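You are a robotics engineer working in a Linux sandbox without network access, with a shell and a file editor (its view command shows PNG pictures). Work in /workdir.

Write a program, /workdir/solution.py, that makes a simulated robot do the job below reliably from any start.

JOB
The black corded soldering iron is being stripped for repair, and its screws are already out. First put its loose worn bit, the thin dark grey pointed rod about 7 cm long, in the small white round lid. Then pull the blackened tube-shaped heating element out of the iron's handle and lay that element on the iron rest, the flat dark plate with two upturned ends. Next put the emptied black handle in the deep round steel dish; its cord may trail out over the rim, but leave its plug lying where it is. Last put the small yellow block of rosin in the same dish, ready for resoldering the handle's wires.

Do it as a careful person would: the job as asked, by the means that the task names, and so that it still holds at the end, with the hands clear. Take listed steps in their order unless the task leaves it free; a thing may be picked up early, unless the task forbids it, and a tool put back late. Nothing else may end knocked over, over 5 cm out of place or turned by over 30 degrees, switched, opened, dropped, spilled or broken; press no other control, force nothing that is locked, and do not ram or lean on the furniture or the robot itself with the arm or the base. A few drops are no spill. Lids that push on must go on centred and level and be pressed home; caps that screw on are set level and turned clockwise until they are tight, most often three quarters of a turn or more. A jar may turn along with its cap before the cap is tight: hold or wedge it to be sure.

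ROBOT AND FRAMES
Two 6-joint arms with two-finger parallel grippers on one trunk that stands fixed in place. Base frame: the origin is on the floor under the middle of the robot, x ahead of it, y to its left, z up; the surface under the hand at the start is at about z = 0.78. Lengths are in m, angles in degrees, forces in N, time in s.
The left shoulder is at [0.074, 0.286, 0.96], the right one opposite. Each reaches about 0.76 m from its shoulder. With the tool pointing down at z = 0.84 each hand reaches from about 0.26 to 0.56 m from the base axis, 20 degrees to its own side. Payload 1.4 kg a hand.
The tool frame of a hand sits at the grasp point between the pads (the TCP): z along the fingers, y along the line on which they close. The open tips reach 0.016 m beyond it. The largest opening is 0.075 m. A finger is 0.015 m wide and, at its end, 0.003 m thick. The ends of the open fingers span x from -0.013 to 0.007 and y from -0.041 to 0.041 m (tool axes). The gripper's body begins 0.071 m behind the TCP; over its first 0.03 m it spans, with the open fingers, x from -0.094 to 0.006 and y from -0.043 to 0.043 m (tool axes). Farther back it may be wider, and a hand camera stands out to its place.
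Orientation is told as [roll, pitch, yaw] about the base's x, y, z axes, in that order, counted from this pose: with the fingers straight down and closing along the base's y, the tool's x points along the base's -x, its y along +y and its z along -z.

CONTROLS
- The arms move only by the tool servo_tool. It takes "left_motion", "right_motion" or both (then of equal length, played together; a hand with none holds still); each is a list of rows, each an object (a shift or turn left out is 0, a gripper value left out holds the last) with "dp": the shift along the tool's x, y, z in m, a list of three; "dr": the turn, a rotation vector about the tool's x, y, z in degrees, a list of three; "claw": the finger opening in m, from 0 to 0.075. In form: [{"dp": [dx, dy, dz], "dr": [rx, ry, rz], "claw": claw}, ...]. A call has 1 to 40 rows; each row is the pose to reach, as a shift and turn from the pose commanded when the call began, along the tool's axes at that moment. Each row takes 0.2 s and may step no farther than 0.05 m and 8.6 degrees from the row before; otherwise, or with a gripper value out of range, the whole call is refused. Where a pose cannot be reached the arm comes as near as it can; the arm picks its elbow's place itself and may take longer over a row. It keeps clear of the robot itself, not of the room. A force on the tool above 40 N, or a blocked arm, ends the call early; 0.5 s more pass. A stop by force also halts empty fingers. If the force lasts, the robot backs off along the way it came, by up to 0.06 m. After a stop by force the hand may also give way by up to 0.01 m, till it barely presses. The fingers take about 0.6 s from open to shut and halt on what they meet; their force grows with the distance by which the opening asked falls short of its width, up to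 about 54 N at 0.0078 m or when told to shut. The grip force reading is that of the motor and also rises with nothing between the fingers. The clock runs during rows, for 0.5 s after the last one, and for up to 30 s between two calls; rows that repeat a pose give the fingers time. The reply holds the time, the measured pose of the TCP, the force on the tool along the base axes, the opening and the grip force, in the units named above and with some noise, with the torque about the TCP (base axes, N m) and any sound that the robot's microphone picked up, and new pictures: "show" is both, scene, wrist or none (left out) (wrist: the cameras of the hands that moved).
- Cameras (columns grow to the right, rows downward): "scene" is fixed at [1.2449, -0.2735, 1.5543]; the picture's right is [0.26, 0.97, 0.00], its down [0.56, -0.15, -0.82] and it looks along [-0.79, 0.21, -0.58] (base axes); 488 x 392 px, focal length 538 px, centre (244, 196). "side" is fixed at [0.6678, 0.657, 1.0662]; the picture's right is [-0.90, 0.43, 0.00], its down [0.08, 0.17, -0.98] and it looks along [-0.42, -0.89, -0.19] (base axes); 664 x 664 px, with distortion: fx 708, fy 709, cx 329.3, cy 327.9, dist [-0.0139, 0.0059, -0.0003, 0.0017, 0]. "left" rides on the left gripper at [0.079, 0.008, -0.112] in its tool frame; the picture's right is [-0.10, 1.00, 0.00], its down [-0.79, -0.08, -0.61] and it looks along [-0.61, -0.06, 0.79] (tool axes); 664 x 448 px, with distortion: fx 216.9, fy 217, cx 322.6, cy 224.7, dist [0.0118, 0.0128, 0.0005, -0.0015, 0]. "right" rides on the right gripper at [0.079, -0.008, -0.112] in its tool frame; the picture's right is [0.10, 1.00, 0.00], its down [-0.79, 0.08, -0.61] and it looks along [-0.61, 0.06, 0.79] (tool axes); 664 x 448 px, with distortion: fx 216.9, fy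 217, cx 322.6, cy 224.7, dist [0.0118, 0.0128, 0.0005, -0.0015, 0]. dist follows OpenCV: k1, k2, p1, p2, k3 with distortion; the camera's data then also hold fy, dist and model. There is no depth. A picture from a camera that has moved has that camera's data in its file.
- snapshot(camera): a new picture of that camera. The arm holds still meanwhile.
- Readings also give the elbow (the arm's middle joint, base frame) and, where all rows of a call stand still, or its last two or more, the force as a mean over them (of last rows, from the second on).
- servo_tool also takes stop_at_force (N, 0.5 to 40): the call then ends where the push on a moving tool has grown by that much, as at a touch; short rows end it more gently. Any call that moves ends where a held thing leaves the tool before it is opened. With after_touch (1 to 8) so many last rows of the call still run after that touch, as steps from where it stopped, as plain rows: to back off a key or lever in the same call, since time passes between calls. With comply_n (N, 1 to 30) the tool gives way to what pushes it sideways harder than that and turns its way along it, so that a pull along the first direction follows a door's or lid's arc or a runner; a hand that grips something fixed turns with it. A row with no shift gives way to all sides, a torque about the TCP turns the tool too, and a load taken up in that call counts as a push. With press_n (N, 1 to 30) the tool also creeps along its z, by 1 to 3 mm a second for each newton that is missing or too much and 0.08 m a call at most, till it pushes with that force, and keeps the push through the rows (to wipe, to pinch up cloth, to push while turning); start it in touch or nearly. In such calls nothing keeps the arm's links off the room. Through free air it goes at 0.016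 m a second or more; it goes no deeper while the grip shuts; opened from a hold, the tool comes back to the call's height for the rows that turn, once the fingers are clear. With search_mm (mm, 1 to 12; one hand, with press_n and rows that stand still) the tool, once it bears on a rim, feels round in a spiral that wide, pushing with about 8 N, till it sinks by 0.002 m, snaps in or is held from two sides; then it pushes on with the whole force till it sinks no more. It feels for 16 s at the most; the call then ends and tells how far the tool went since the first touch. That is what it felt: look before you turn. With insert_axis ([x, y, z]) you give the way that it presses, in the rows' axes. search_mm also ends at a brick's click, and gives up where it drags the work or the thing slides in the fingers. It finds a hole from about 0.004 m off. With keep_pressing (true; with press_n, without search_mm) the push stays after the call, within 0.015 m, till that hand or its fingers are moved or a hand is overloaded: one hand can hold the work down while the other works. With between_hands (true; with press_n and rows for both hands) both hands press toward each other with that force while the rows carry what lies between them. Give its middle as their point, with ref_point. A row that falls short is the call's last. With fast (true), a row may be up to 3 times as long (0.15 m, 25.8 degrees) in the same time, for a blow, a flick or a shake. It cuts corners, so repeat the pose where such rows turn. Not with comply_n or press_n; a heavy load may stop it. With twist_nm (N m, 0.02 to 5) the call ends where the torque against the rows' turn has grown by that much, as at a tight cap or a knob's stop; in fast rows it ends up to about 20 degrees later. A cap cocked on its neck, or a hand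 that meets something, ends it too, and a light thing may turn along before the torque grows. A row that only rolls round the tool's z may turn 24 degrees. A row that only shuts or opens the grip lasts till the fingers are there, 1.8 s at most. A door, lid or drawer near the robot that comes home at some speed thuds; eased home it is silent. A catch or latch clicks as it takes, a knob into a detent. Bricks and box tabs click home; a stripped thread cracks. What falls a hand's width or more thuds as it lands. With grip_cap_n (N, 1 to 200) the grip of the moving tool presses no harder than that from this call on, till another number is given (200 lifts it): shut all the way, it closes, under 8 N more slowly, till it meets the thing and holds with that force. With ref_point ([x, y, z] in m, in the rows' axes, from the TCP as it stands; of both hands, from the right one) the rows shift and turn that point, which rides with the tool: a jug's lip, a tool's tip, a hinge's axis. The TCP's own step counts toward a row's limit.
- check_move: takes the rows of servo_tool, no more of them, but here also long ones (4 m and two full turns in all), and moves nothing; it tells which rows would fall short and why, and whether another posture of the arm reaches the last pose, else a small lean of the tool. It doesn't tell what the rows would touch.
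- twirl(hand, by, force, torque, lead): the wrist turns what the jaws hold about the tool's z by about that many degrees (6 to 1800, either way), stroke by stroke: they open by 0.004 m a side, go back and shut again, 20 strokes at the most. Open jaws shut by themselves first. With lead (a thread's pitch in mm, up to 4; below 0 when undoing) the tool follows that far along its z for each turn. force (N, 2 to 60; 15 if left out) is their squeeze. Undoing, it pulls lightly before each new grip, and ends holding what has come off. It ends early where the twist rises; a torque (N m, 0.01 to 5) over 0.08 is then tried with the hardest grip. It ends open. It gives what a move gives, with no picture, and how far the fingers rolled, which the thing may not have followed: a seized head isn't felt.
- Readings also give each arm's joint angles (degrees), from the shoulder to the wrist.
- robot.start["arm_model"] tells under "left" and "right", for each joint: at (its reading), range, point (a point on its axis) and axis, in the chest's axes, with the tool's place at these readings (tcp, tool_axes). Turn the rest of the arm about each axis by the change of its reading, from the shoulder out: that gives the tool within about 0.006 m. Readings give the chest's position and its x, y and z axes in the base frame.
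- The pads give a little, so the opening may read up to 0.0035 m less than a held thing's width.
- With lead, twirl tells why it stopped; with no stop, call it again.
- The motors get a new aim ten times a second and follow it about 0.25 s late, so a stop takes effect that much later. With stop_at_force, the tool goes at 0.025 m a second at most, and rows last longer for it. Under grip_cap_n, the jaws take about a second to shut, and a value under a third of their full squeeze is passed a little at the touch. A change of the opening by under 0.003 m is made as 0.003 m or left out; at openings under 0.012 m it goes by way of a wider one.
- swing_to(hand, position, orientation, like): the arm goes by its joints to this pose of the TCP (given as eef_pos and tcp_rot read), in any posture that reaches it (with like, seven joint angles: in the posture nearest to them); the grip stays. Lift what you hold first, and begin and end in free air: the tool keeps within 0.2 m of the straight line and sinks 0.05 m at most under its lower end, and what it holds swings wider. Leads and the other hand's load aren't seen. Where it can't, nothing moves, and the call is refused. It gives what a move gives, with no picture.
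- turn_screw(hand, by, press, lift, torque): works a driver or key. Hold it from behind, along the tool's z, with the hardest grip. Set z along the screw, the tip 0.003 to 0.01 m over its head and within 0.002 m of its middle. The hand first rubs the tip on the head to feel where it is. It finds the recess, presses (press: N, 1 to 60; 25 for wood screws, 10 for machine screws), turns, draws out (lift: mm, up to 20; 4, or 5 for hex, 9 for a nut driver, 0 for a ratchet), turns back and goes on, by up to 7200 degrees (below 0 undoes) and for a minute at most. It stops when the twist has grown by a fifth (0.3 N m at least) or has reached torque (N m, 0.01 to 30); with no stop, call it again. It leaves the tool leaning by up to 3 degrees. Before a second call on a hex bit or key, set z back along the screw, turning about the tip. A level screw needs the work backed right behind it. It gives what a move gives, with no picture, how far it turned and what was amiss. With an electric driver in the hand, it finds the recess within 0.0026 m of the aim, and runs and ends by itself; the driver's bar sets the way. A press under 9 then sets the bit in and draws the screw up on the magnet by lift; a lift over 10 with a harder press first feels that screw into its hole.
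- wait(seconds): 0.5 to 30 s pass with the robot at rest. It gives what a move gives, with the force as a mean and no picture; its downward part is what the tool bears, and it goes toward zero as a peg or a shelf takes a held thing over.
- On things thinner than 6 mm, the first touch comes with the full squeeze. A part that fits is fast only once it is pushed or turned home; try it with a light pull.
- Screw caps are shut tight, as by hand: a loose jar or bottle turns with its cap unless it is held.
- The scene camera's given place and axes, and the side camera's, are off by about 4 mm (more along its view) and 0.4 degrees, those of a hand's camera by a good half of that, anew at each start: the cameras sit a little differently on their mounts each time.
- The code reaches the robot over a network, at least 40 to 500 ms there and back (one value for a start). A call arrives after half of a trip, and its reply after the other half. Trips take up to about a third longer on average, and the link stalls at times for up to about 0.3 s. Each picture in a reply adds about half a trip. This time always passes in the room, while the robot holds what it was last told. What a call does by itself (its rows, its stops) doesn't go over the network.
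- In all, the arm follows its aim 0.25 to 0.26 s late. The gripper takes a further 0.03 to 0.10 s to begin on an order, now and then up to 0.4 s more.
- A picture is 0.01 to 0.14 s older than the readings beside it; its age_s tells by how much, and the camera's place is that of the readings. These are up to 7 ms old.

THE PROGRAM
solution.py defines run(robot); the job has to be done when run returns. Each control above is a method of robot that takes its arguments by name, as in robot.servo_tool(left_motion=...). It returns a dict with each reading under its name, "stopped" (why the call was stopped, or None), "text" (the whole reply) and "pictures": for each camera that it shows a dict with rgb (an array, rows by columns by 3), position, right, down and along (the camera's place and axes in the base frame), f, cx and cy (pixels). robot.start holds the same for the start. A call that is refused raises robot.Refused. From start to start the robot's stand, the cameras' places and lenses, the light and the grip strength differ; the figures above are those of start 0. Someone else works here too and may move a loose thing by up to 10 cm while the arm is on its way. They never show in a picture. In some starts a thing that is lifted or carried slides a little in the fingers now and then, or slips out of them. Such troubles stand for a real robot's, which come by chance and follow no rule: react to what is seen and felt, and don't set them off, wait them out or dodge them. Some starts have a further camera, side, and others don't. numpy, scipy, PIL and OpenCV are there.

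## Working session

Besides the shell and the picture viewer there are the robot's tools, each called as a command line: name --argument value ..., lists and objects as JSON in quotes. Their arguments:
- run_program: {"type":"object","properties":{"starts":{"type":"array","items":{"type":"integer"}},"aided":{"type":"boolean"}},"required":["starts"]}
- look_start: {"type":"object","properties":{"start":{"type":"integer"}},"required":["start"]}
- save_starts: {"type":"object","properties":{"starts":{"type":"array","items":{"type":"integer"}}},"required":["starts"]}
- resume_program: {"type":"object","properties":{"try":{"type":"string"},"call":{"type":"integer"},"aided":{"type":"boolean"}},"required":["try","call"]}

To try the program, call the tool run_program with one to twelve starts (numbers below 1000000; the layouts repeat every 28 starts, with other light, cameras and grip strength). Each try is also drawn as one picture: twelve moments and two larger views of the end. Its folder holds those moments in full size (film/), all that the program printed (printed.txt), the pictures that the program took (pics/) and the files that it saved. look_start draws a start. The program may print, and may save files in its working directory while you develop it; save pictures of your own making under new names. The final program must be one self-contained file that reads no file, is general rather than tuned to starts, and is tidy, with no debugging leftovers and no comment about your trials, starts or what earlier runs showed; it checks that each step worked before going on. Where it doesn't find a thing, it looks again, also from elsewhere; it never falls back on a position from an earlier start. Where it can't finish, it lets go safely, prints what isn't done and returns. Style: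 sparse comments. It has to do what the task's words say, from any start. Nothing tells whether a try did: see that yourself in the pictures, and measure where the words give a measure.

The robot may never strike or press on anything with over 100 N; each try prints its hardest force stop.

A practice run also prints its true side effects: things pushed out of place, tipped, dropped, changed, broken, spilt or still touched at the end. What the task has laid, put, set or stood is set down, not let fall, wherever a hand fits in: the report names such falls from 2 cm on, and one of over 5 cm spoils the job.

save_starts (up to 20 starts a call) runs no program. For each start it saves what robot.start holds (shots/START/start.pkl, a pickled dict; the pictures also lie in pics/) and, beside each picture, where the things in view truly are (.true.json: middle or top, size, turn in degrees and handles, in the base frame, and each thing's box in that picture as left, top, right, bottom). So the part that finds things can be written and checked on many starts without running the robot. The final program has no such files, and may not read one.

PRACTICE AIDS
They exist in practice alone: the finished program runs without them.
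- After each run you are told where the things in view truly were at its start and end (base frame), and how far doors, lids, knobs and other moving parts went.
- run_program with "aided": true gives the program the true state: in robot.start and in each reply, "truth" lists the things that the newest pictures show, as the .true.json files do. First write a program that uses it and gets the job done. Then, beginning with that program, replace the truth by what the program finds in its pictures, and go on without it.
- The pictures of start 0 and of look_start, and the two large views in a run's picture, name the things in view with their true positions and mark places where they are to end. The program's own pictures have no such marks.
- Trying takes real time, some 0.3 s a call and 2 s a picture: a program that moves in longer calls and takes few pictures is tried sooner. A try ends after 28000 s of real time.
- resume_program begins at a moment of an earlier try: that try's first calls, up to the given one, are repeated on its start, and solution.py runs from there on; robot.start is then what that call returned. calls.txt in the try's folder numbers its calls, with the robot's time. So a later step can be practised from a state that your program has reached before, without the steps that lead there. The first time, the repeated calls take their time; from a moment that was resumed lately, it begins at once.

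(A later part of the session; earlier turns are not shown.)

```bash
cd /workdir && grep -v -E "^   \[" runs/008_start8/printed.txt | cut -c1-170 | sed -n 8,150p
```

```text
       dish [532.2 -55.6 822. ] h=0 s=0 err=[2.2 4.4] [0.67, 0.14, 0.28, 0.35, 0.15, 0.11, 0.11] 
       lid [492.7 124.4 790. ] h=0 s=0 err=[2.7 4.4] [0.77, 0.18, 0.19, 0.13, 0.17, 0.05, 0.23] 
       rest [383.4 225.  782. ] h=-0 s=0 err=[3.4 5. ] [0.68, 0.27, 0.24, 0.23, 0.24, 0.17, 0.18] 
       iron [326.4 -85.9 796. ] h=-32 s=4 err=[1.4 5.1 0. ] [0.73, 0.3, 0.18, 0.23, 0.11, 0.23, 0.24] 
       rosin [ 252.  -174.4  788. ] h=-1 s=0 err=[2.  5.6 0. ] [0.75, 0.19, 0.19, 0.13, 0.16, 0.15, 0.1] 
       bit [298.7   5.5 783.5] h=-0 s=0 err=[2.7 5.5 0.5] [0.7, 0.45, 0.35, 0.43, 0.38, 0.65, 0.47] 
== pick bit
GRASP bit 0.87 left [-3.5  0.  13. ] [  0.3   0.  -10. ] 0.007
     look[9] left shift=[ -3.1 -10.6 -10.6] 0.4deg keys=10
     look[14] left shift=[-1.  -1.2 -0.3] 0.2deg keys=11
     look[20] left shift=[-0.5  0.5 -0.3] 0.1deg keys=11
     look[28] left shift=[1.2 0.6 0.4] 0.2deg keys=11
       HELD bit [301.    3.8 805.1] h=-1 s=0 err=[3.  5.8 0.1] [0.69, 0.72, 0.72] in_hand [-5.3  0.  13.9] 1.4
== put left lid
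     look[32] left shift=[-5.1 12.4 -1.1] 0.4deg keys=12
       HELD bit [487.9 137.6 809.8] h=15 s=0 err=[3.9 4.6 0.8] [0.8, 0.8, 0.8] in_hand [-5.2  0.  13.3] 1.4
     look[37] left shift=[-0.   1.2 -0.7] 0.2deg keys=12
       HELD bit [490.8 126.4 796.7] h=15 s=-0 err=[3.8 4.4 0.7] [0.82, 0.82, 0.82] in_hand [-5.1  0.  13.3] 1.4
     look[43] left shift=[-0.2  0.3 -0.2] 0.1deg keys=12
       HELD bit [489.2 126.5 790.2] h=15 s=-1 err=[4.2 4.5 0.2] [0.82, 0.82, 0.82] in_hand [-5.2  0.  13.2] 1.4
     look[52] left shift=[-1.8  0.3  0.5] 0.1deg keys=13
       bit [494.6 123.8 787. ] h=15 s=0 err=[ 3.6  4.8 -0. ] [0.83, 0.83] 
== strip
== pick iron
GRASP iron 2.26 right [-25.    0.    3.9] [ 2.6  0.  -9.7] 0.024
     look[57] right shift=[ 3.  -6.1 -0.7] 1.0deg keys=13
     look[62] right shift=[ 0.5 -0.3  0.9] 0.2deg keys=13
       lid [490.7 125.1 790. ] h=0 s=0 err=[2.7 4.1] [0.76, 0.76] 
     look[68] right shift=[-0.7  0.6  0.3] 0.2deg keys=13
     look[76] right shift=[-0.3 -0.  -1. ] 0.1deg keys=13
       HELD iron [323.5 -88.5 812. ] h=-32 s=4 err=[1.5 4.5 0. ] [0.77, 0.77, 0.77] in_hand [-23.4   0.   11.1] 15.1
     look[81] right shift=[2.9 0.  0.8] 0.5deg keys=14
       rosin [ 250.9 -175.8  788. ] h=1 s=0 err=[2.9 6.2 0. ] [0.73, 0.69] 
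       HELD iron [395.8 -85.8 835. ] h=100 s=-1 err=[ 2.8  5.2 -0. ] [0.81, 0.81, 0.81] in_hand [-23.3   0.   11.4] 15.1
     look[85] left shift=[11.  -8.7  8.8] 0.5deg keys=14
     look[85] right shift=[ 0.  -0.1 -0. ] 0.1deg keys=14
       HELD iron [396.1 -85.9 835.5] h=100 s=-1 err=[ 2.1  5.1 -0.5] [0.69, 0.7, 0.7] in_hand [-23.4   0.   11.3] 15.1
     look[90] left shift=[-0.4 -1.9 -1.2] 0.3deg keys=14
     look[90] right shift=[-0.  -0.1  0.2] 0.1deg keys=14
       rosin [ 249.1 -176.2  788. ] h=1 s=0 err=[1.1 5.8 0. ] [0.72, 0.72] 
       HELD iron [396.3 -85.8 835.4] h=100 s=-1 err=[ 2.3  5.2 -0.6] [0.76, 0.77, 0.77] in_hand [-23.5   0.   11.7] 15.1
     look[97] left shift=[ 0.3  0.7 -1.3] 0.2deg keys=14
     look[97] right shift=[ 0.1 -0.1 -0. ] 0.1deg keys=14
       HELD iron [396.6 -85.9 835.8] h=99 s=-1 err=[ 2.6  5.1 -0.2] [0.69, 0.69, 0.69] in_hand [-23.5   0.   11.5] 15.1
== pull_apart
     look[108] left shift=[ 0.6 -0.5  1.7] 0.2deg keys=14
     look[108] right shift=[-0.9  1.3 -0. ] 0.0deg keys=15
       HELD element [371.2  52.6 830.4] h=99 s=5 err=[ 2.2  4.6 -0.6] [0.7, 0.84, 0.84] in_hand [-12.4  -0.   15.6] -39.9
       HELD handle [ 400.7 -126.   836. ] h=100 s=-1 err=[2.7 5.  0. ] [0.74, 0.75, 0.75] in_hand [-23.2   0.   10.9] 15.1
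== put left rest
     look[112] left shift=[2.4 2.6 5.7] 0.5deg keys=15
       HELD element [381.  228.9 821.3] h=180 s=-2 err=[3.  4.9 0.3] [0.77, 0.77, 0.77] in_hand [-11.8   0.   14.5] -39.9
     look[117] left shift=[ 0.4 -0.  -1.8] 0.2deg keys=15
       HELD element [383.1 225.6 808.1] h=180 s=-2 err=[3.1 4.6 0.1] [0.76, 0.76, 0.76] in_hand [-11.9  -0.   14.6] -39.9
     look[123] left shift=[-0.3  0.4 -0.3] 0.1deg keys=15
       HELD element [384.3 225.  804. ] h=180 s=-3 err=[2.3 5.  0. ] [0.73, 0.74, 0.74] in_hand [-11.9  -0.   14.4] -39.9
     look[129] left shift=[-1.3 -0.6  5.5] 0.1deg keys=15
       element [386.1 226.5 795.5] h=-179 s=-7 err=[ 3.1  5.5 -0.5] [0.62, 0.62] 
== put right dish
     look[134] right shift=[ 2.7 -1.   1.8] 0.3deg keys=16
       HELD handle [531.  -63.6 861. ] h=30 s=-8 err=[1.  3.4 1. ] [0.64, 0.7, 0.7] in_hand [-22.3   0.    9.6] 17.2
     look[138] right shift=[-0.9 -0.6 -1.1] 0.1deg keys=16
       HELD handle [528.5 -64.5 837.1] h=30 s=-6 err=[1.5 3.5 1.1] [0.71, 0.7, 0.7] in_hand [-22.    0.    9.6] 17.2
     look[142] right shift=[ 0.3 -0.4  0.6] 0.1deg keys=16
       HELD handle [529.7 -63.7 826.1] h=30 s=-6 err=[0.7 3.3 1.1] [0.64, 0.65, 0.65] in_hand [-21.7   0.    9.1] 17.2
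     look[151] right shift=[0.3 1.2 0.2] 0.1deg keys=16
       handle [530.8 -62.9 819. ] h=30 s=-6 err=[1.8 3.1 0. ] [0.38, 0.18, 0.22, 0.16, 0.22, 0.28, 0.25] 
== pick rosin
GRASP rosin 1.14 left [ 0.   5.5 11.2] [-0.  -4.4 -9. ] 0.035
     look[156] left shift=[ -9.   -5.1 -21.5] 0.8deg keys=16
       handle [529.3 -61.9 819. ] h=28 s=-6 err=[0.3 4.1 0. ] [0.62, 0.63] 
     look[161] left shift=[-0.3  0.   0.1] 0.1deg keys=16
     look[166] left shift=[-0.8 -0.1 -0.6] 0.2deg keys=16
     look[171] left shift=[-1.1  0.1 -0.1] 0.1deg keys=16
       HELD rosin [ 249.5 -179.6  804.3] h=1 s=-0 err=[ 1.5  3.4 -1.7] [0.69, 0.69, 0.69] in_hand [-2.2  0.  14. ] 0.0
== put left dish
     look[175] left shift=[-3.3 12.1  2.7] 0.4deg keys=17
       handle [529.3 -61.9 819. ] h=28 s=-5 err=[0.3 4.1 0. ] [0.37, 0.14, 0.31, 0.2, 0.08, 0.25, 0.21] 
       HELD rosin [508.6 -16.1 840.8] h=36 s=-0 err=[ 4.6  0.9 -3.2] [0.51, 0.52, 0.52] in_hand [-3.4 -0.  15.8] 0.0
     look[180] left shift=[ 0.4  3.  -0.4] 0.2deg keys=17
       handle [529.3 -61.9 819. ] h=28 s=-5 err=[0.3 4.1 0. ] [0.35, 0.18, 0.2, 0.23, 0.14, 0.21, 0.23] 
       HELD rosin [512.9 -25.  832.3] h=36 s=0 err=[ 4.9  1.  -1.7] [0.59, 0.59, 0.59] in_hand [-3.5 -0.  15.3] 0.0
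     look[185] left shift=[ 0.2  0.2 -0.1] 0.1deg keys=17
     look[193] left shift=[-8.   4.7 -3.2] 0.2deg keys=17
       handle [543.9 -51.4 819. ] h=-137 s=-5 err=[14.9 14.6  0. ] [0.35, 0.2, 0.18, 0.25, 0.31, 0.2, 0.16] 
       rosin [508.2 -22.7 802. ] h=37 s=0 err=[1.2 6.3 0. ] [0.7, 0.7] 
== review
     look[197] left UNLOCATED shift=[0. 0. 0.] 0.0deg keys=17
     look[197] right shift=[-4.9  6.1 -4.1] 0.8deg keys=18
       handle [543.9 -51.4 819. ] h=-137 s=-5 err=[14.9 14.6  0. ] [0.27, 0.26, 0.18, 0.15, 0.17, 0.22, 0.21] UNSURE
     look[201] right shift=[ 2.8 -4.9  3.4] 0.4deg keys=18
       handle [543.9 -51.4 819. ] h=-137 s=-5 err=[14.9 14.6  0. ] [0.36, 0.36, 0.38, 0.24, 0.25, 0.28, 0.15] UNSURE
       search handle False [0.26, 0.14, 0.3, 0.21, 0.24, 0.23, 0.44, 0.37, 0.44, 0.46]
     look[205] right shift=[-0.5 -0.6 -2.1] 0.2deg keys=18
       handle [543.9 -51.4 819. ] h=-137 s=-5 err=[14.9 14.6  0. ] [0.32, 0.25, 0.31, 0.31, 0.27, 0.27, 0.25] UNSURE
       search handle False [0.25, 0.23, 0.31, 0.23, 0.24, 0.21, 0.21, 0.4, 0.4, 0.32]
     look[209] right shift=[-1.9  4.9  0.7] 0.5deg keys=18
       handle [528.1 -62.8 819. ] h=27 s=-6 err=[-0.9  3.2  0. ] [0.29, 0.22, 0.25, 0.25, 0.24, 0.37, 0.3] 
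== wind_up
All four steps are done.
cpu 61 calls 213 pictures 126
```

View /workdir/runs/008_start8/film.png

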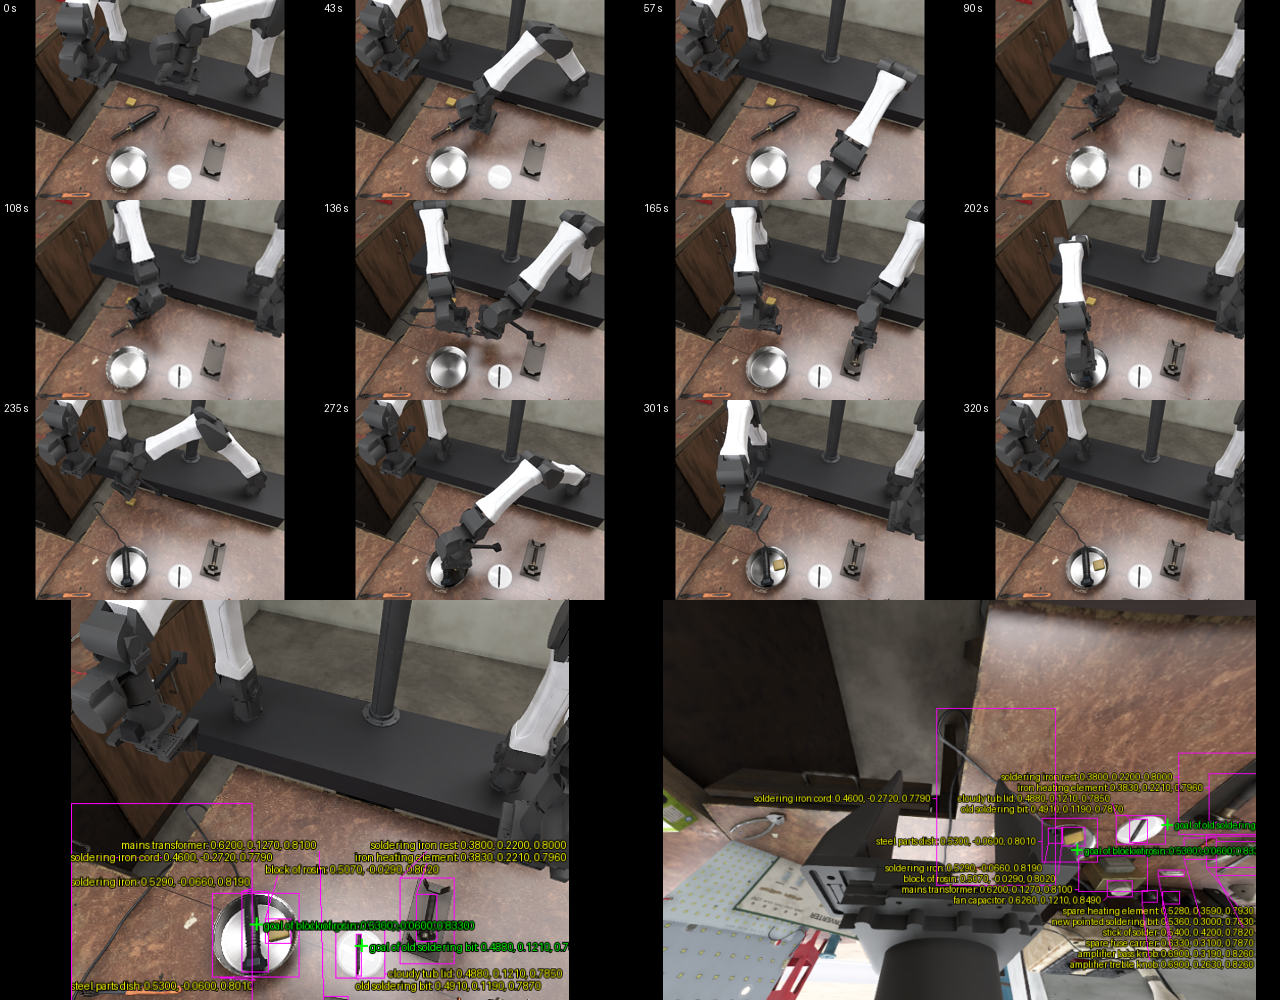

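```bash
cd /workdir && ls && ls dev dev/src runs && wc -l dev/src/*.py && cat dev/src/a_base.py dev/src/b_view.py
```

```text
dev
pics
runs
shots
solution.py
start0
dev:
build.py
c1.py
debug_tail.py
e1.py
e1.txt
e2.py
e2_006_start0.pkl
e2_006_start2.pkl
e2a.txt
e3.py
e3a.txt
e3b.txt
e4.py
e5.py
e6.py
f1.py
f2.py
lib.py
m1.png
m2.png
mont.py
o1.py
o2.py
o3.py
p1.py
p2.py
poses3.pkl
s1.py
src
src_007
src_old
sub.py
summ.py
summ.txt
summ2.py
t1.py
t2.py
t3.py
t4.py
t5.py
t6.py
t7.py
tile.py
v.py
v2.py
zoom.py

dev/src:
a_base.py
b_view.py
c_shapes.py
d_rig.py
e_plan.py
f_scene.py
g_job.py

runs:
003_start0
004_start42
005_start1
006_start0
006_start1
006_start2
007_start3
007_start4
007_start5
007_start6
008_start10
008_start11
008_start3
008_start4
008_start8
008_start9
  186 dev/src/a_base.py
  195 dev/src/b_view.py
  240 dev/src/c_shapes.py
  278 dev/src/d_rig.py
  134 dev/src/e_plan.py
  159 dev/src/f_scene.py
  370 dev/src/g_job.py
 1562 total
"""Strip a soldering iron: bit to the lid, element to the rest, handle and rosin to the dish.

The hand cameras are located from the grain of the bench, which also gives the true pose of each
hand. Things are found by fitting their outlines, and are looked at again before and after each move.
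"""
import collections
import functools
import itertools
import operator

import cv2
import numpy as np
from scipy.ndimage import maximum_filter1d, uniform_filter1d
from scipy.spatial import ConvexHull, cKDTree
from scipy.spatial.transform import Rotation

BENCH = 0.78
PLATFORM_FRONT, PLATFORM_TOP = 0.162, 0.9
UP = np.array([0.0, 0.0, 1.0])
DOWN_TOOL = np.diag([-1.0, 1.0, -1.0])
SIDES = {"left": 1, "right": -1}
FULL_OPEN = 0.075
TIP_CORNERS = np.array([[0.005, 0.0, 0.016], [-0.0055, 0.0, 0.016]])
COST, SCORE = operator.itemgetter(0), operator.itemgetter(1)


class Setback(Exception):
    """A step did not work out and may be tried again."""


# ---------------------------------------------------------------- geometry

def turn(vector):
    return Rotation.from_rotvec(vector).as_matrix()


def turn_of(matrix):
    return Rotation.from_matrix(matrix).as_rotvec()


def about(axis, degrees):
    return turn(np.eye(3)["xyz".index(axis)] * np.radians(degrees))


def frame(position=(0, 0, 0), rotation=np.eye(3)):
    pose = np.eye(4)
    pose[:3, :3], pose[:3, 3] = rotation, position
    return pose


def frame_of_axes(position, axes):
    u, _, v = np.linalg.svd(np.array(axes, float).T)
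    return frame(position, u @ v)


def inverse(pose):
    return frame(-pose[:3, :3].T @ pose[:3, 3], pose[:3, :3].T)


def moved(pose, points):
    """Points carried by a pose, or by each pose of a stack."""
    return np.asarray(points) @ np.swapaxes(pose[..., :3, :3], -1, -2) + (pose[:, None, :3, 3] if pose.ndim > 2 else pose[:3, 3])


def shifted(pose, by):
    pose = pose.copy()
    pose[..., :3, 3] += by
    return pose


def nudged(pose, twist):
    return frame(pose[:3, 3] + twist[:3], turn(twist[3:]) @ pose[:3, :3])


def twist_between(a, b):
    return np.r_[b[:3, 3] - a[:3, 3], turn_of(b[:3, :3] @ a[:3, :3].T)]


def apart(a, b):
    """Distance in metres and angle in degrees between two poses."""
    twist = twist_between(a, b)
    return np.linalg.norm(twist[:3]), np.degrees(np.linalg.norm(twist[3:]))


def differ(a, b, distance, degrees):
    return bool((np.array(apart(a, b)) > (distance, degrees)).any())


def flat_gap(a, b):
    return np.linalg.norm(a[..., :2, 3] - b[..., :2, 3], axis=-1)


def heading(pose):
    return np.degrees(np.arctan2(pose[1, 0], pose[0, 0]))


def skew(v):
    return np.cross(np.eye(3), np.asarray(v)[..., None, :])


def tool_pose(position, yaw=0.0, lean=0.0):
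    """Fingers down, leaning forward by `lean` towards the heading `yaw`."""
    return frame(position, about("z", yaw) @ about("y", -lean) @ DOWN_TOOL)


def box(xs, ys, zs):
    return np.array(list(itertools.product(xs, ys, zs)), float)


def hand_parts(opening):
    """Convex pieces of a gripper in its tool frame, fingers first."""
    blade = [(0.007, 0.016, 0.003), (-0.005, 0.016, 0.003), (-0.05, -0.035, 0.012),
             (0.009, -0.058, 0.028), (-0.05, -0.058, 0.028)]
    heel = [(-0.05, -0.035, 0.012), (-0.092, -0.05, 0.02), (-0.092, -0.07, 0.028),
            (0.009, -0.07, 0.028), (0.009, -0.056, 0.028)]
    parts = [np.array([[x, side * (opening / 2 + y), z] for x, z, thick in corners for y in (0, thick)])
             for corners in (blade, heel) for side in (1, -1)]
    return parts + [box((-0.094, 0.009), (-0.047, 0.047), (-0.06, -0.088)),
                    box((-0.09, -0.012), (-0.03, 0.03), (-0.08, -0.2))]


CAMERA_PARTS = [box((-0.015, 0.08), (-0.01, 0.01), (-0.117, -0.127)),
                box((0.072, 0.103), (-0.02, 0.02), (-0.107, -0.139))]


class Chain:
    """Kinematics of one arm, for many poses at a time."""

    JOINTS = [0, 1, 3, 4, 5, 6]

    def __init__(self, model, reading):
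        chest = frame_of_axes(reading["chest position"], reading["chest axes"])
        pick = lambda key: np.array(model[key], float)[self.JOINTS]
        self.at, self.range = np.radians(pick("at")), np.radians(pick("range"))
        self.points = moved(chest, pick("point"))
        self.axes = pick("axis") @ chest[:3, :3].T
        self.axes /= np.linalg.norm(self.axes, axis=1)[:, None]
        self.tool = chest @ frame_of_axes(model["tcp"], model["tool_axes"])

    def forward(self, q):
        """Tool poses, Jacobians and the points and axes of the joints."""
        q = np.atleast_2d(q)
        pose = np.tile(np.eye(4), (len(q), 1, 1))
        points, axes = [], []
        for i, (point, axis) in enumerate(zip(self.points, self.axes)):
            points.append(pose[:, :3, :3] @ point + pose[:, :3, 3])
            axes.append(pose[:, :3, :3] @ axis)
            step = np.tile(np.eye(4), (len(q), 1, 1))
            step[:, :3, :3] = turn(np.outer(q[:, i] - self.at[i], axis))
            step[:, :3, 3] = point - step[:, :3, :3] @ point
            pose = pose @ step
        pose = pose @ self.tool
        points, axes = np.stack(points, 1), np.stack(axes, 1)
        jacobian = np.concatenate([np.cross(axes, pose[:, None, :3, 3] - points), axes], 2)
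        return pose, jacobian.transpose(0, 2, 1), points, axes

    def guess(self, poses):
        reach = poses[:, :2, 3] - self.points[0, :2]
        bearing = np.arctan2(reach[:, 1], reach[:, 0])
        yaw = np.arctan2(-poses[:, 0, 1], poses[:, 1, 1])
        q = np.tile(np.radians([0, 20, 95, 50, 90, 0]), (len(poses), 1))
        q[:, 0] = bearing * np.sign(self.axes[0, 2])
        q[:, 5] = ((bearing - yaw + np.pi) % (2 * np.pi) - np.pi) * np.sign(self.axes[0, 2])
        return q

    def solve(self, poses, seed=None):
        """Joint angles for the poses, regardless of their limits, and whether each pose is met."""
        poses = np.reshape(poses, (-1, 4, 4))
        q = self.guess(poses) if seed is None else np.array(np.broadcast_to(seed, (len(poses), 6)))
        for _ in range(20):
            now, jacobian, _, _ = self.forward(q)
            error = np.c_[poses[:, :3, 3] - now[:, :3, 3],
                          turn_of(poses[:, :3, :3] @ now[:, :3, :3].transpose(0, 2, 1))]
            met = np.abs(error).max(1) < 1e-4
            if met.all():
                break
            back = jacobian.transpose(0, 2, 1)
            step = np.linalg.solve(back @ jacobian + 1e-5 * np.eye(6), back @ error[..., None])[..., 0]
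            q += step / np.maximum(1, np.abs(step).max(1, keepdims=True) / 0.4)
        return q, met

    def margin(self, q):
        """Degrees left to the nearest joint limit; a nearly straight elbow counts as one."""
        low = self.range[:, 0].copy()
        low[2] = np.radians(22)
        return np.degrees(np.minimum(q - low, self.range[:, 1] - q).min(-1))


# ---------------------------------------------------------------- pictures and the bench's grain

MAP_ORIGIN = np.array([0.10, -0.52])
MAP_SIZE = (752, 1184)
MAP_STEP = 0.001
CELL = 8


def map_points(index, height=0.0):
    xy = MAP_ORIGIN + np.asarray(index) * MAP_STEP
    return np.concatenate([xy, np.full(xy.shape[:-1] + (1,), BENCH + height)], -1)


def blur(image, sigma):
    return cv2.GaussianBlur(image, (0, 0), sigma)


def disc(radius):
    return cv2.getStructuringElement(cv2.MORPH_ELLIPSE, (2 * radius + 1,) * 2)


def sample(image, pixels, border=0.0):
    """Bilinear look-up at an array of (column, row) positions."""
    flat = np.clip(pixels, -9, 9000).astype(np.float32).reshape(-1, 2)
    count = len(flat)
    grid = np.resize(flat, (count // 1024 + 1, 1024, 2))
    values = cv2.remap(image, grid, None, cv2.INTER_LINEAR, borderValue=border)
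    return values.reshape((-1,) + image.shape[2:])[:count].reshape(pixels.shape[:-1] + image.shape[2:])


class View:
    """One picture, with the pose of its camera as told and as found."""

    def __init__(self, camera, picture):
        self.camera, self.picture = camera, picture
        self.rgb = np.ascontiguousarray(picture["rgb"])
        self.focal = np.array([picture["f"], picture.get("fy", picture["f"])])
        self.centre = np.array([picture["cx"], picture["cy"]]) - 0.5
        self.dist = np.array(picture.get("dist", np.zeros(5)), float)
        self.told = frame_of_axes(picture["position"], [picture[k] for k in ("right", "down", "along")])
        self.pose = self.told.copy()
        self.clear = np.ones(self.rgb.shape[:2], np.uint8)
        self.clear_for = {}
        self.located, self.joints = False, None

    def log_colour(self):
        return np.log(blur(self.rgb.astype(np.float32), 0.6) + 15)

    def pixels(self, local):
        x, y = np.moveaxis(local[..., :2] / np.maximum(local[..., 2:], 1e-3), -1, 0)
        k1, k2, p1, p2, k3 = self.dist
        r2 = np.minimum(x * x + y * y, 6)
        gain = 1 + r2 * (k1 + r2 * (k2 + r2 * k3))
        bent = np.stack([x * gain + 2 * p1 * x * y + p2 * (r2 + 2 * x * x),
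                         y * gain + 2 * p2 * x * y + p1 * (r2 + 2 * y * y)], -1)
        return np.clip(bent * self.focal + self.centre, -5000, 5000)

    def local(self, points):
        return (points - self.pose[:3, 3]) @ self.pose[:3, :3]

    def project(self, points):
        return self.pixels(self.local(points))

    def cover(self, parts, margin=0):
        """Mask of the pixels that convex parts (points in the base frame) cover."""
        mask = np.zeros(self.clear.shape, np.uint8)
        for part in parts:
            local = self.local(part)
            if local[:, 2].min() < 0.02:
                pairs = np.array(list(itertools.combinations(local, 2)))
                local = np.concatenate([pairs[:, 0] + t * (pairs[:, 1] - pairs[:, 0]) for t in np.linspace(0, 1, 9)])
                local = local[local[:, 2] > 0.02]
            if len(local) > 2:
                cv2.fillConvexPoly(mask, cv2.convexHull(np.round(self.pixels(local)).astype(np.int32)), 1)
        return cv2.dilate(mask, disc(margin)) if margin else mask

    def plan_view(self, height=0.0, shrink=1):
        """Pixel positions of the map's points at a height over the bench, and the pixels a millimetre there."""
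        rows, columns = (np.arange(n // CELL) * CELL + (CELL - 1) / 2 for n in MAP_SIZE)
        local = self.local(map_points(np.stack(np.meshgrid(rows, columns, indexing="ij"), -1), height))
        pixels = self.pixels(local).astype(np.float32)
        slope = np.stack([np.gradient(pixels, axis=0), np.gradient(pixels, axis=1)], -1) / CELL
        size, area = (slope ** 2).sum((2, 3)), np.abs(np.linalg.det(slope))
        detail = np.sqrt(np.maximum(size - np.sqrt(np.maximum(size ** 2 - 4 * area ** 2, 0)), 0) / 2)
        detail[local[..., 2] < 0.01] = 0
        return cv2.resize(pixels, (MAP_SIZE[1] // shrink, MAP_SIZE[0] // shrink)), detail

    def rectify(self):
        """Lay the grain of the bench out flat, as the present pose sees it."""
        pixels, self.detail = self.plan_view()
        r, g, b = np.moveaxis(blur(self.rgb.astype(np.float32), 1.5) + 8, -1, 0)
        light = (r + g + b) / 3
        bench = (light > 50) & (light < 255) & ((2 * r > 1.08 * (g + b)) | (light > 150)) & (g - b < 0.25 * light)
        bench = cv2.erode(bench.astype(np.uint8) & self.clear, disc(2))
        seen = cv2.remap(bench, pixels, None, cv2.INTER_NEAREST) * (cv2.resize(self.detail, MAP_SIZE[::-1]) > 0.22)
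        seen = seen.astype(np.float32)
        grey = cv2.remap(np.log(self.rgb[..., :2].astype(np.float32).mean(2) + 20), pixels, None, cv2.INTER_CUBIC)
        mean = lambda image, sigma: blur(image * seen, sigma) / (blur(seen, sigma) + 1e-6)
        grain = (mean(grey, 1) - mean(grey, 4)) * seen
        self.grain = (np.clip(grain / (np.sqrt(mean(grain ** 2, 6)) + 0.004), -2.5, 2.5) * 50 + 128.5).astype(np.uint8)
        self.seen = cv2.resize(seen, self.detail.shape[::-1], interpolation=cv2.INTER_AREA)
        self.rectified_at = self.pose.copy()

    def on_bench(self, rays):
        """Where rays meet the bench, and how that changes with the camera's pose."""
        way = rays @ self.pose[:3, :3].T
        reach = way * ((BENCH - self.pose[2, 3]) / way[:, 2:])
        flatten = np.concatenate([np.tile(np.eye(2), (len(way), 1, 1)), -(way[:, :2] / way[:, 2:])[..., None]], 2)
        return self.pose[:2, 3] + reach[:, :2], np.concatenate([flatten, -flatten @ skew(reach)], 2)


class Link:
    """Spots of the bench's grain that two views share."""

    HALF = 16

    def __init__(self, a, b, reach):
        self.a, self.b = a, b
        shared = cv2.blur(a.seen, (4, 4)) * cv2.blur(b.seen, (4, 4)) > 0.55
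        stride = int(np.clip(np.sqrt(shared.sum() / 130), 1, 4))
        spots = np.argwhere(shared[::stride, ::stride]) * stride * CELL
        pairs = np.array([p for p in (self.match(i, j, reach) for i, j in spots) if p]).reshape(-1, 4)
        self.count = 0
        if len(pairs) < 16:
            return
        _, agree = cv2.findHomography(pairs[:, :2].copy(), pairs[:, 2:].copy(), cv2.RANSAC, 1.2 + reach / 35)
        if agree is None or agree.sum() < max(16, 0.3 * len(pairs)):
            return
        pairs = pairs[agree[:, 0] > 0]
        self.count = len(pairs)
        self.rays_a = moved(inverse(a.rectified_at), map_points(pairs[:, :2]))
        self.rays_b = moved(inverse(b.rectified_at), map_points(pairs[:, 2:]))
        cells = tuple((pairs[:, :2] // CELL).astype(int).T)
        coarse = [0.2 / np.maximum(v.detail[cells], 0.2) for v in (a, b)]
        self.sigma = MAP_STEP * np.sqrt(0.06 + coarse[0] ** 2 + coarse[1] ** 2) / self.heights()

    def heights(self):
        return self.a.pose[2, 3] + self.b.pose[2, 3] - 2 * BENCH

    def match(self, i, j, reach):
        half = self.HALF
        if not (half <= i < MAP_SIZE[0] - half and half <= j < MAP_SIZE[1] - half):
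            return None
        top, left = max(i - half - reach, 0), max(j - half - reach, 0)
        c = cv2.matchTemplate(self.b.grain[top:i + half + reach + 1, left:j + half + reach + 1],
                              self.a.grain[i - half:i + half + 1, j - half:j + half + 1], cv2.TM_CCOEFF_NORMED)
        _, best, _, (v, u) = cv2.minMaxLoc(c)
        if best < 0.4 or not (0 < u < c.shape[0] - 1 and 0 < v < c.shape[1] - 1):
            return None
        c = c[u - 1:u + 2, v - 1:v + 2]
        cross = (c[0, 0] + c[2, 2] - c[0, 2] - c[2, 0]) / 4
        bend = np.array([[c[0, 1] + c[2, 1] - 2 * best, cross], [cross, c[1, 0] + c[1, 2] - 2 * best]])
        if np.linalg.eigvalsh(bend)[1] > -0.012:
            return None
        du, dv = -np.linalg.solve(bend, [(c[2, 1] - c[0, 1]) / 2, (c[1, 2] - c[1, 0]) / 2])
        return i, j, top + half + u + du, left + half + v + dv

    def equations(self, robust):
        """Weighted misfits and their Jacobian by both poses; they do not change with the map's scale."""
        (at_a, by_a), (at_b, by_b) = self.a.on_bench(self.rays_a), self.b.on_bench(self.rays_b)
        misfit, jacobian = at_a - at_b, np.concatenate([by_a, -by_b], 2)
        jacobian[:, :, [2, 8]] -= misfit[..., None] / self.heights()
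        weight = 1 / (self.sigma * self.heights())
        if robust:
            weight = weight / np.sqrt(1 + (misfit ** 2).sum(1) * weight ** 2 / 4)
        return (misfit * weight[:, None]).ravel(), (jacobian * weight[:, None, None]).reshape(-1, 12)


def adjust(views, links, prior):
    """Move the views so that their links agree; `prior` gives further misfits and their Jacobian."""
    slot = {view: 6 * i for i, view in enumerate(views)}
    size = 6 * len(views)
    for step in range(6):
        misfit, jacobian = prior(views)
        normal, pull = np.zeros((size + 6, size + 6)), np.zeros(size + 6)
        normal[:size, :size], pull[:size] = jacobian.T @ jacobian, jacobian.T @ misfit
        for link in links:
            misfit, jacobian = link.equations(robust=step > 1)
            index = np.concatenate([slot.get(v, size) + np.arange(6) for v in (link.a, link.b)])
            normal[np.ix_(index, index)] += jacobian.T @ jacobian
            pull[index] += jacobian.T @ misfit
        for view, twist in zip(views, -np.linalg.solve(normal[:size, :size], pull[:size]).reshape(-1, 6)):
            view.pose = nudged(view.pose, twist)


def best_partners(view, others, count):
    shared = lambda o: (o.seen * view.seen * np.minimum(np.minimum(o.detail, view.detail), 0.8) ** 2).sum()
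    return sorted((o for o in others if o is not view), key=shared, reverse=True)[:count]


def link_up(view, partners, reach):
    return [link for link in (Link(view, other, reach) for other in partners) if link.count]
```

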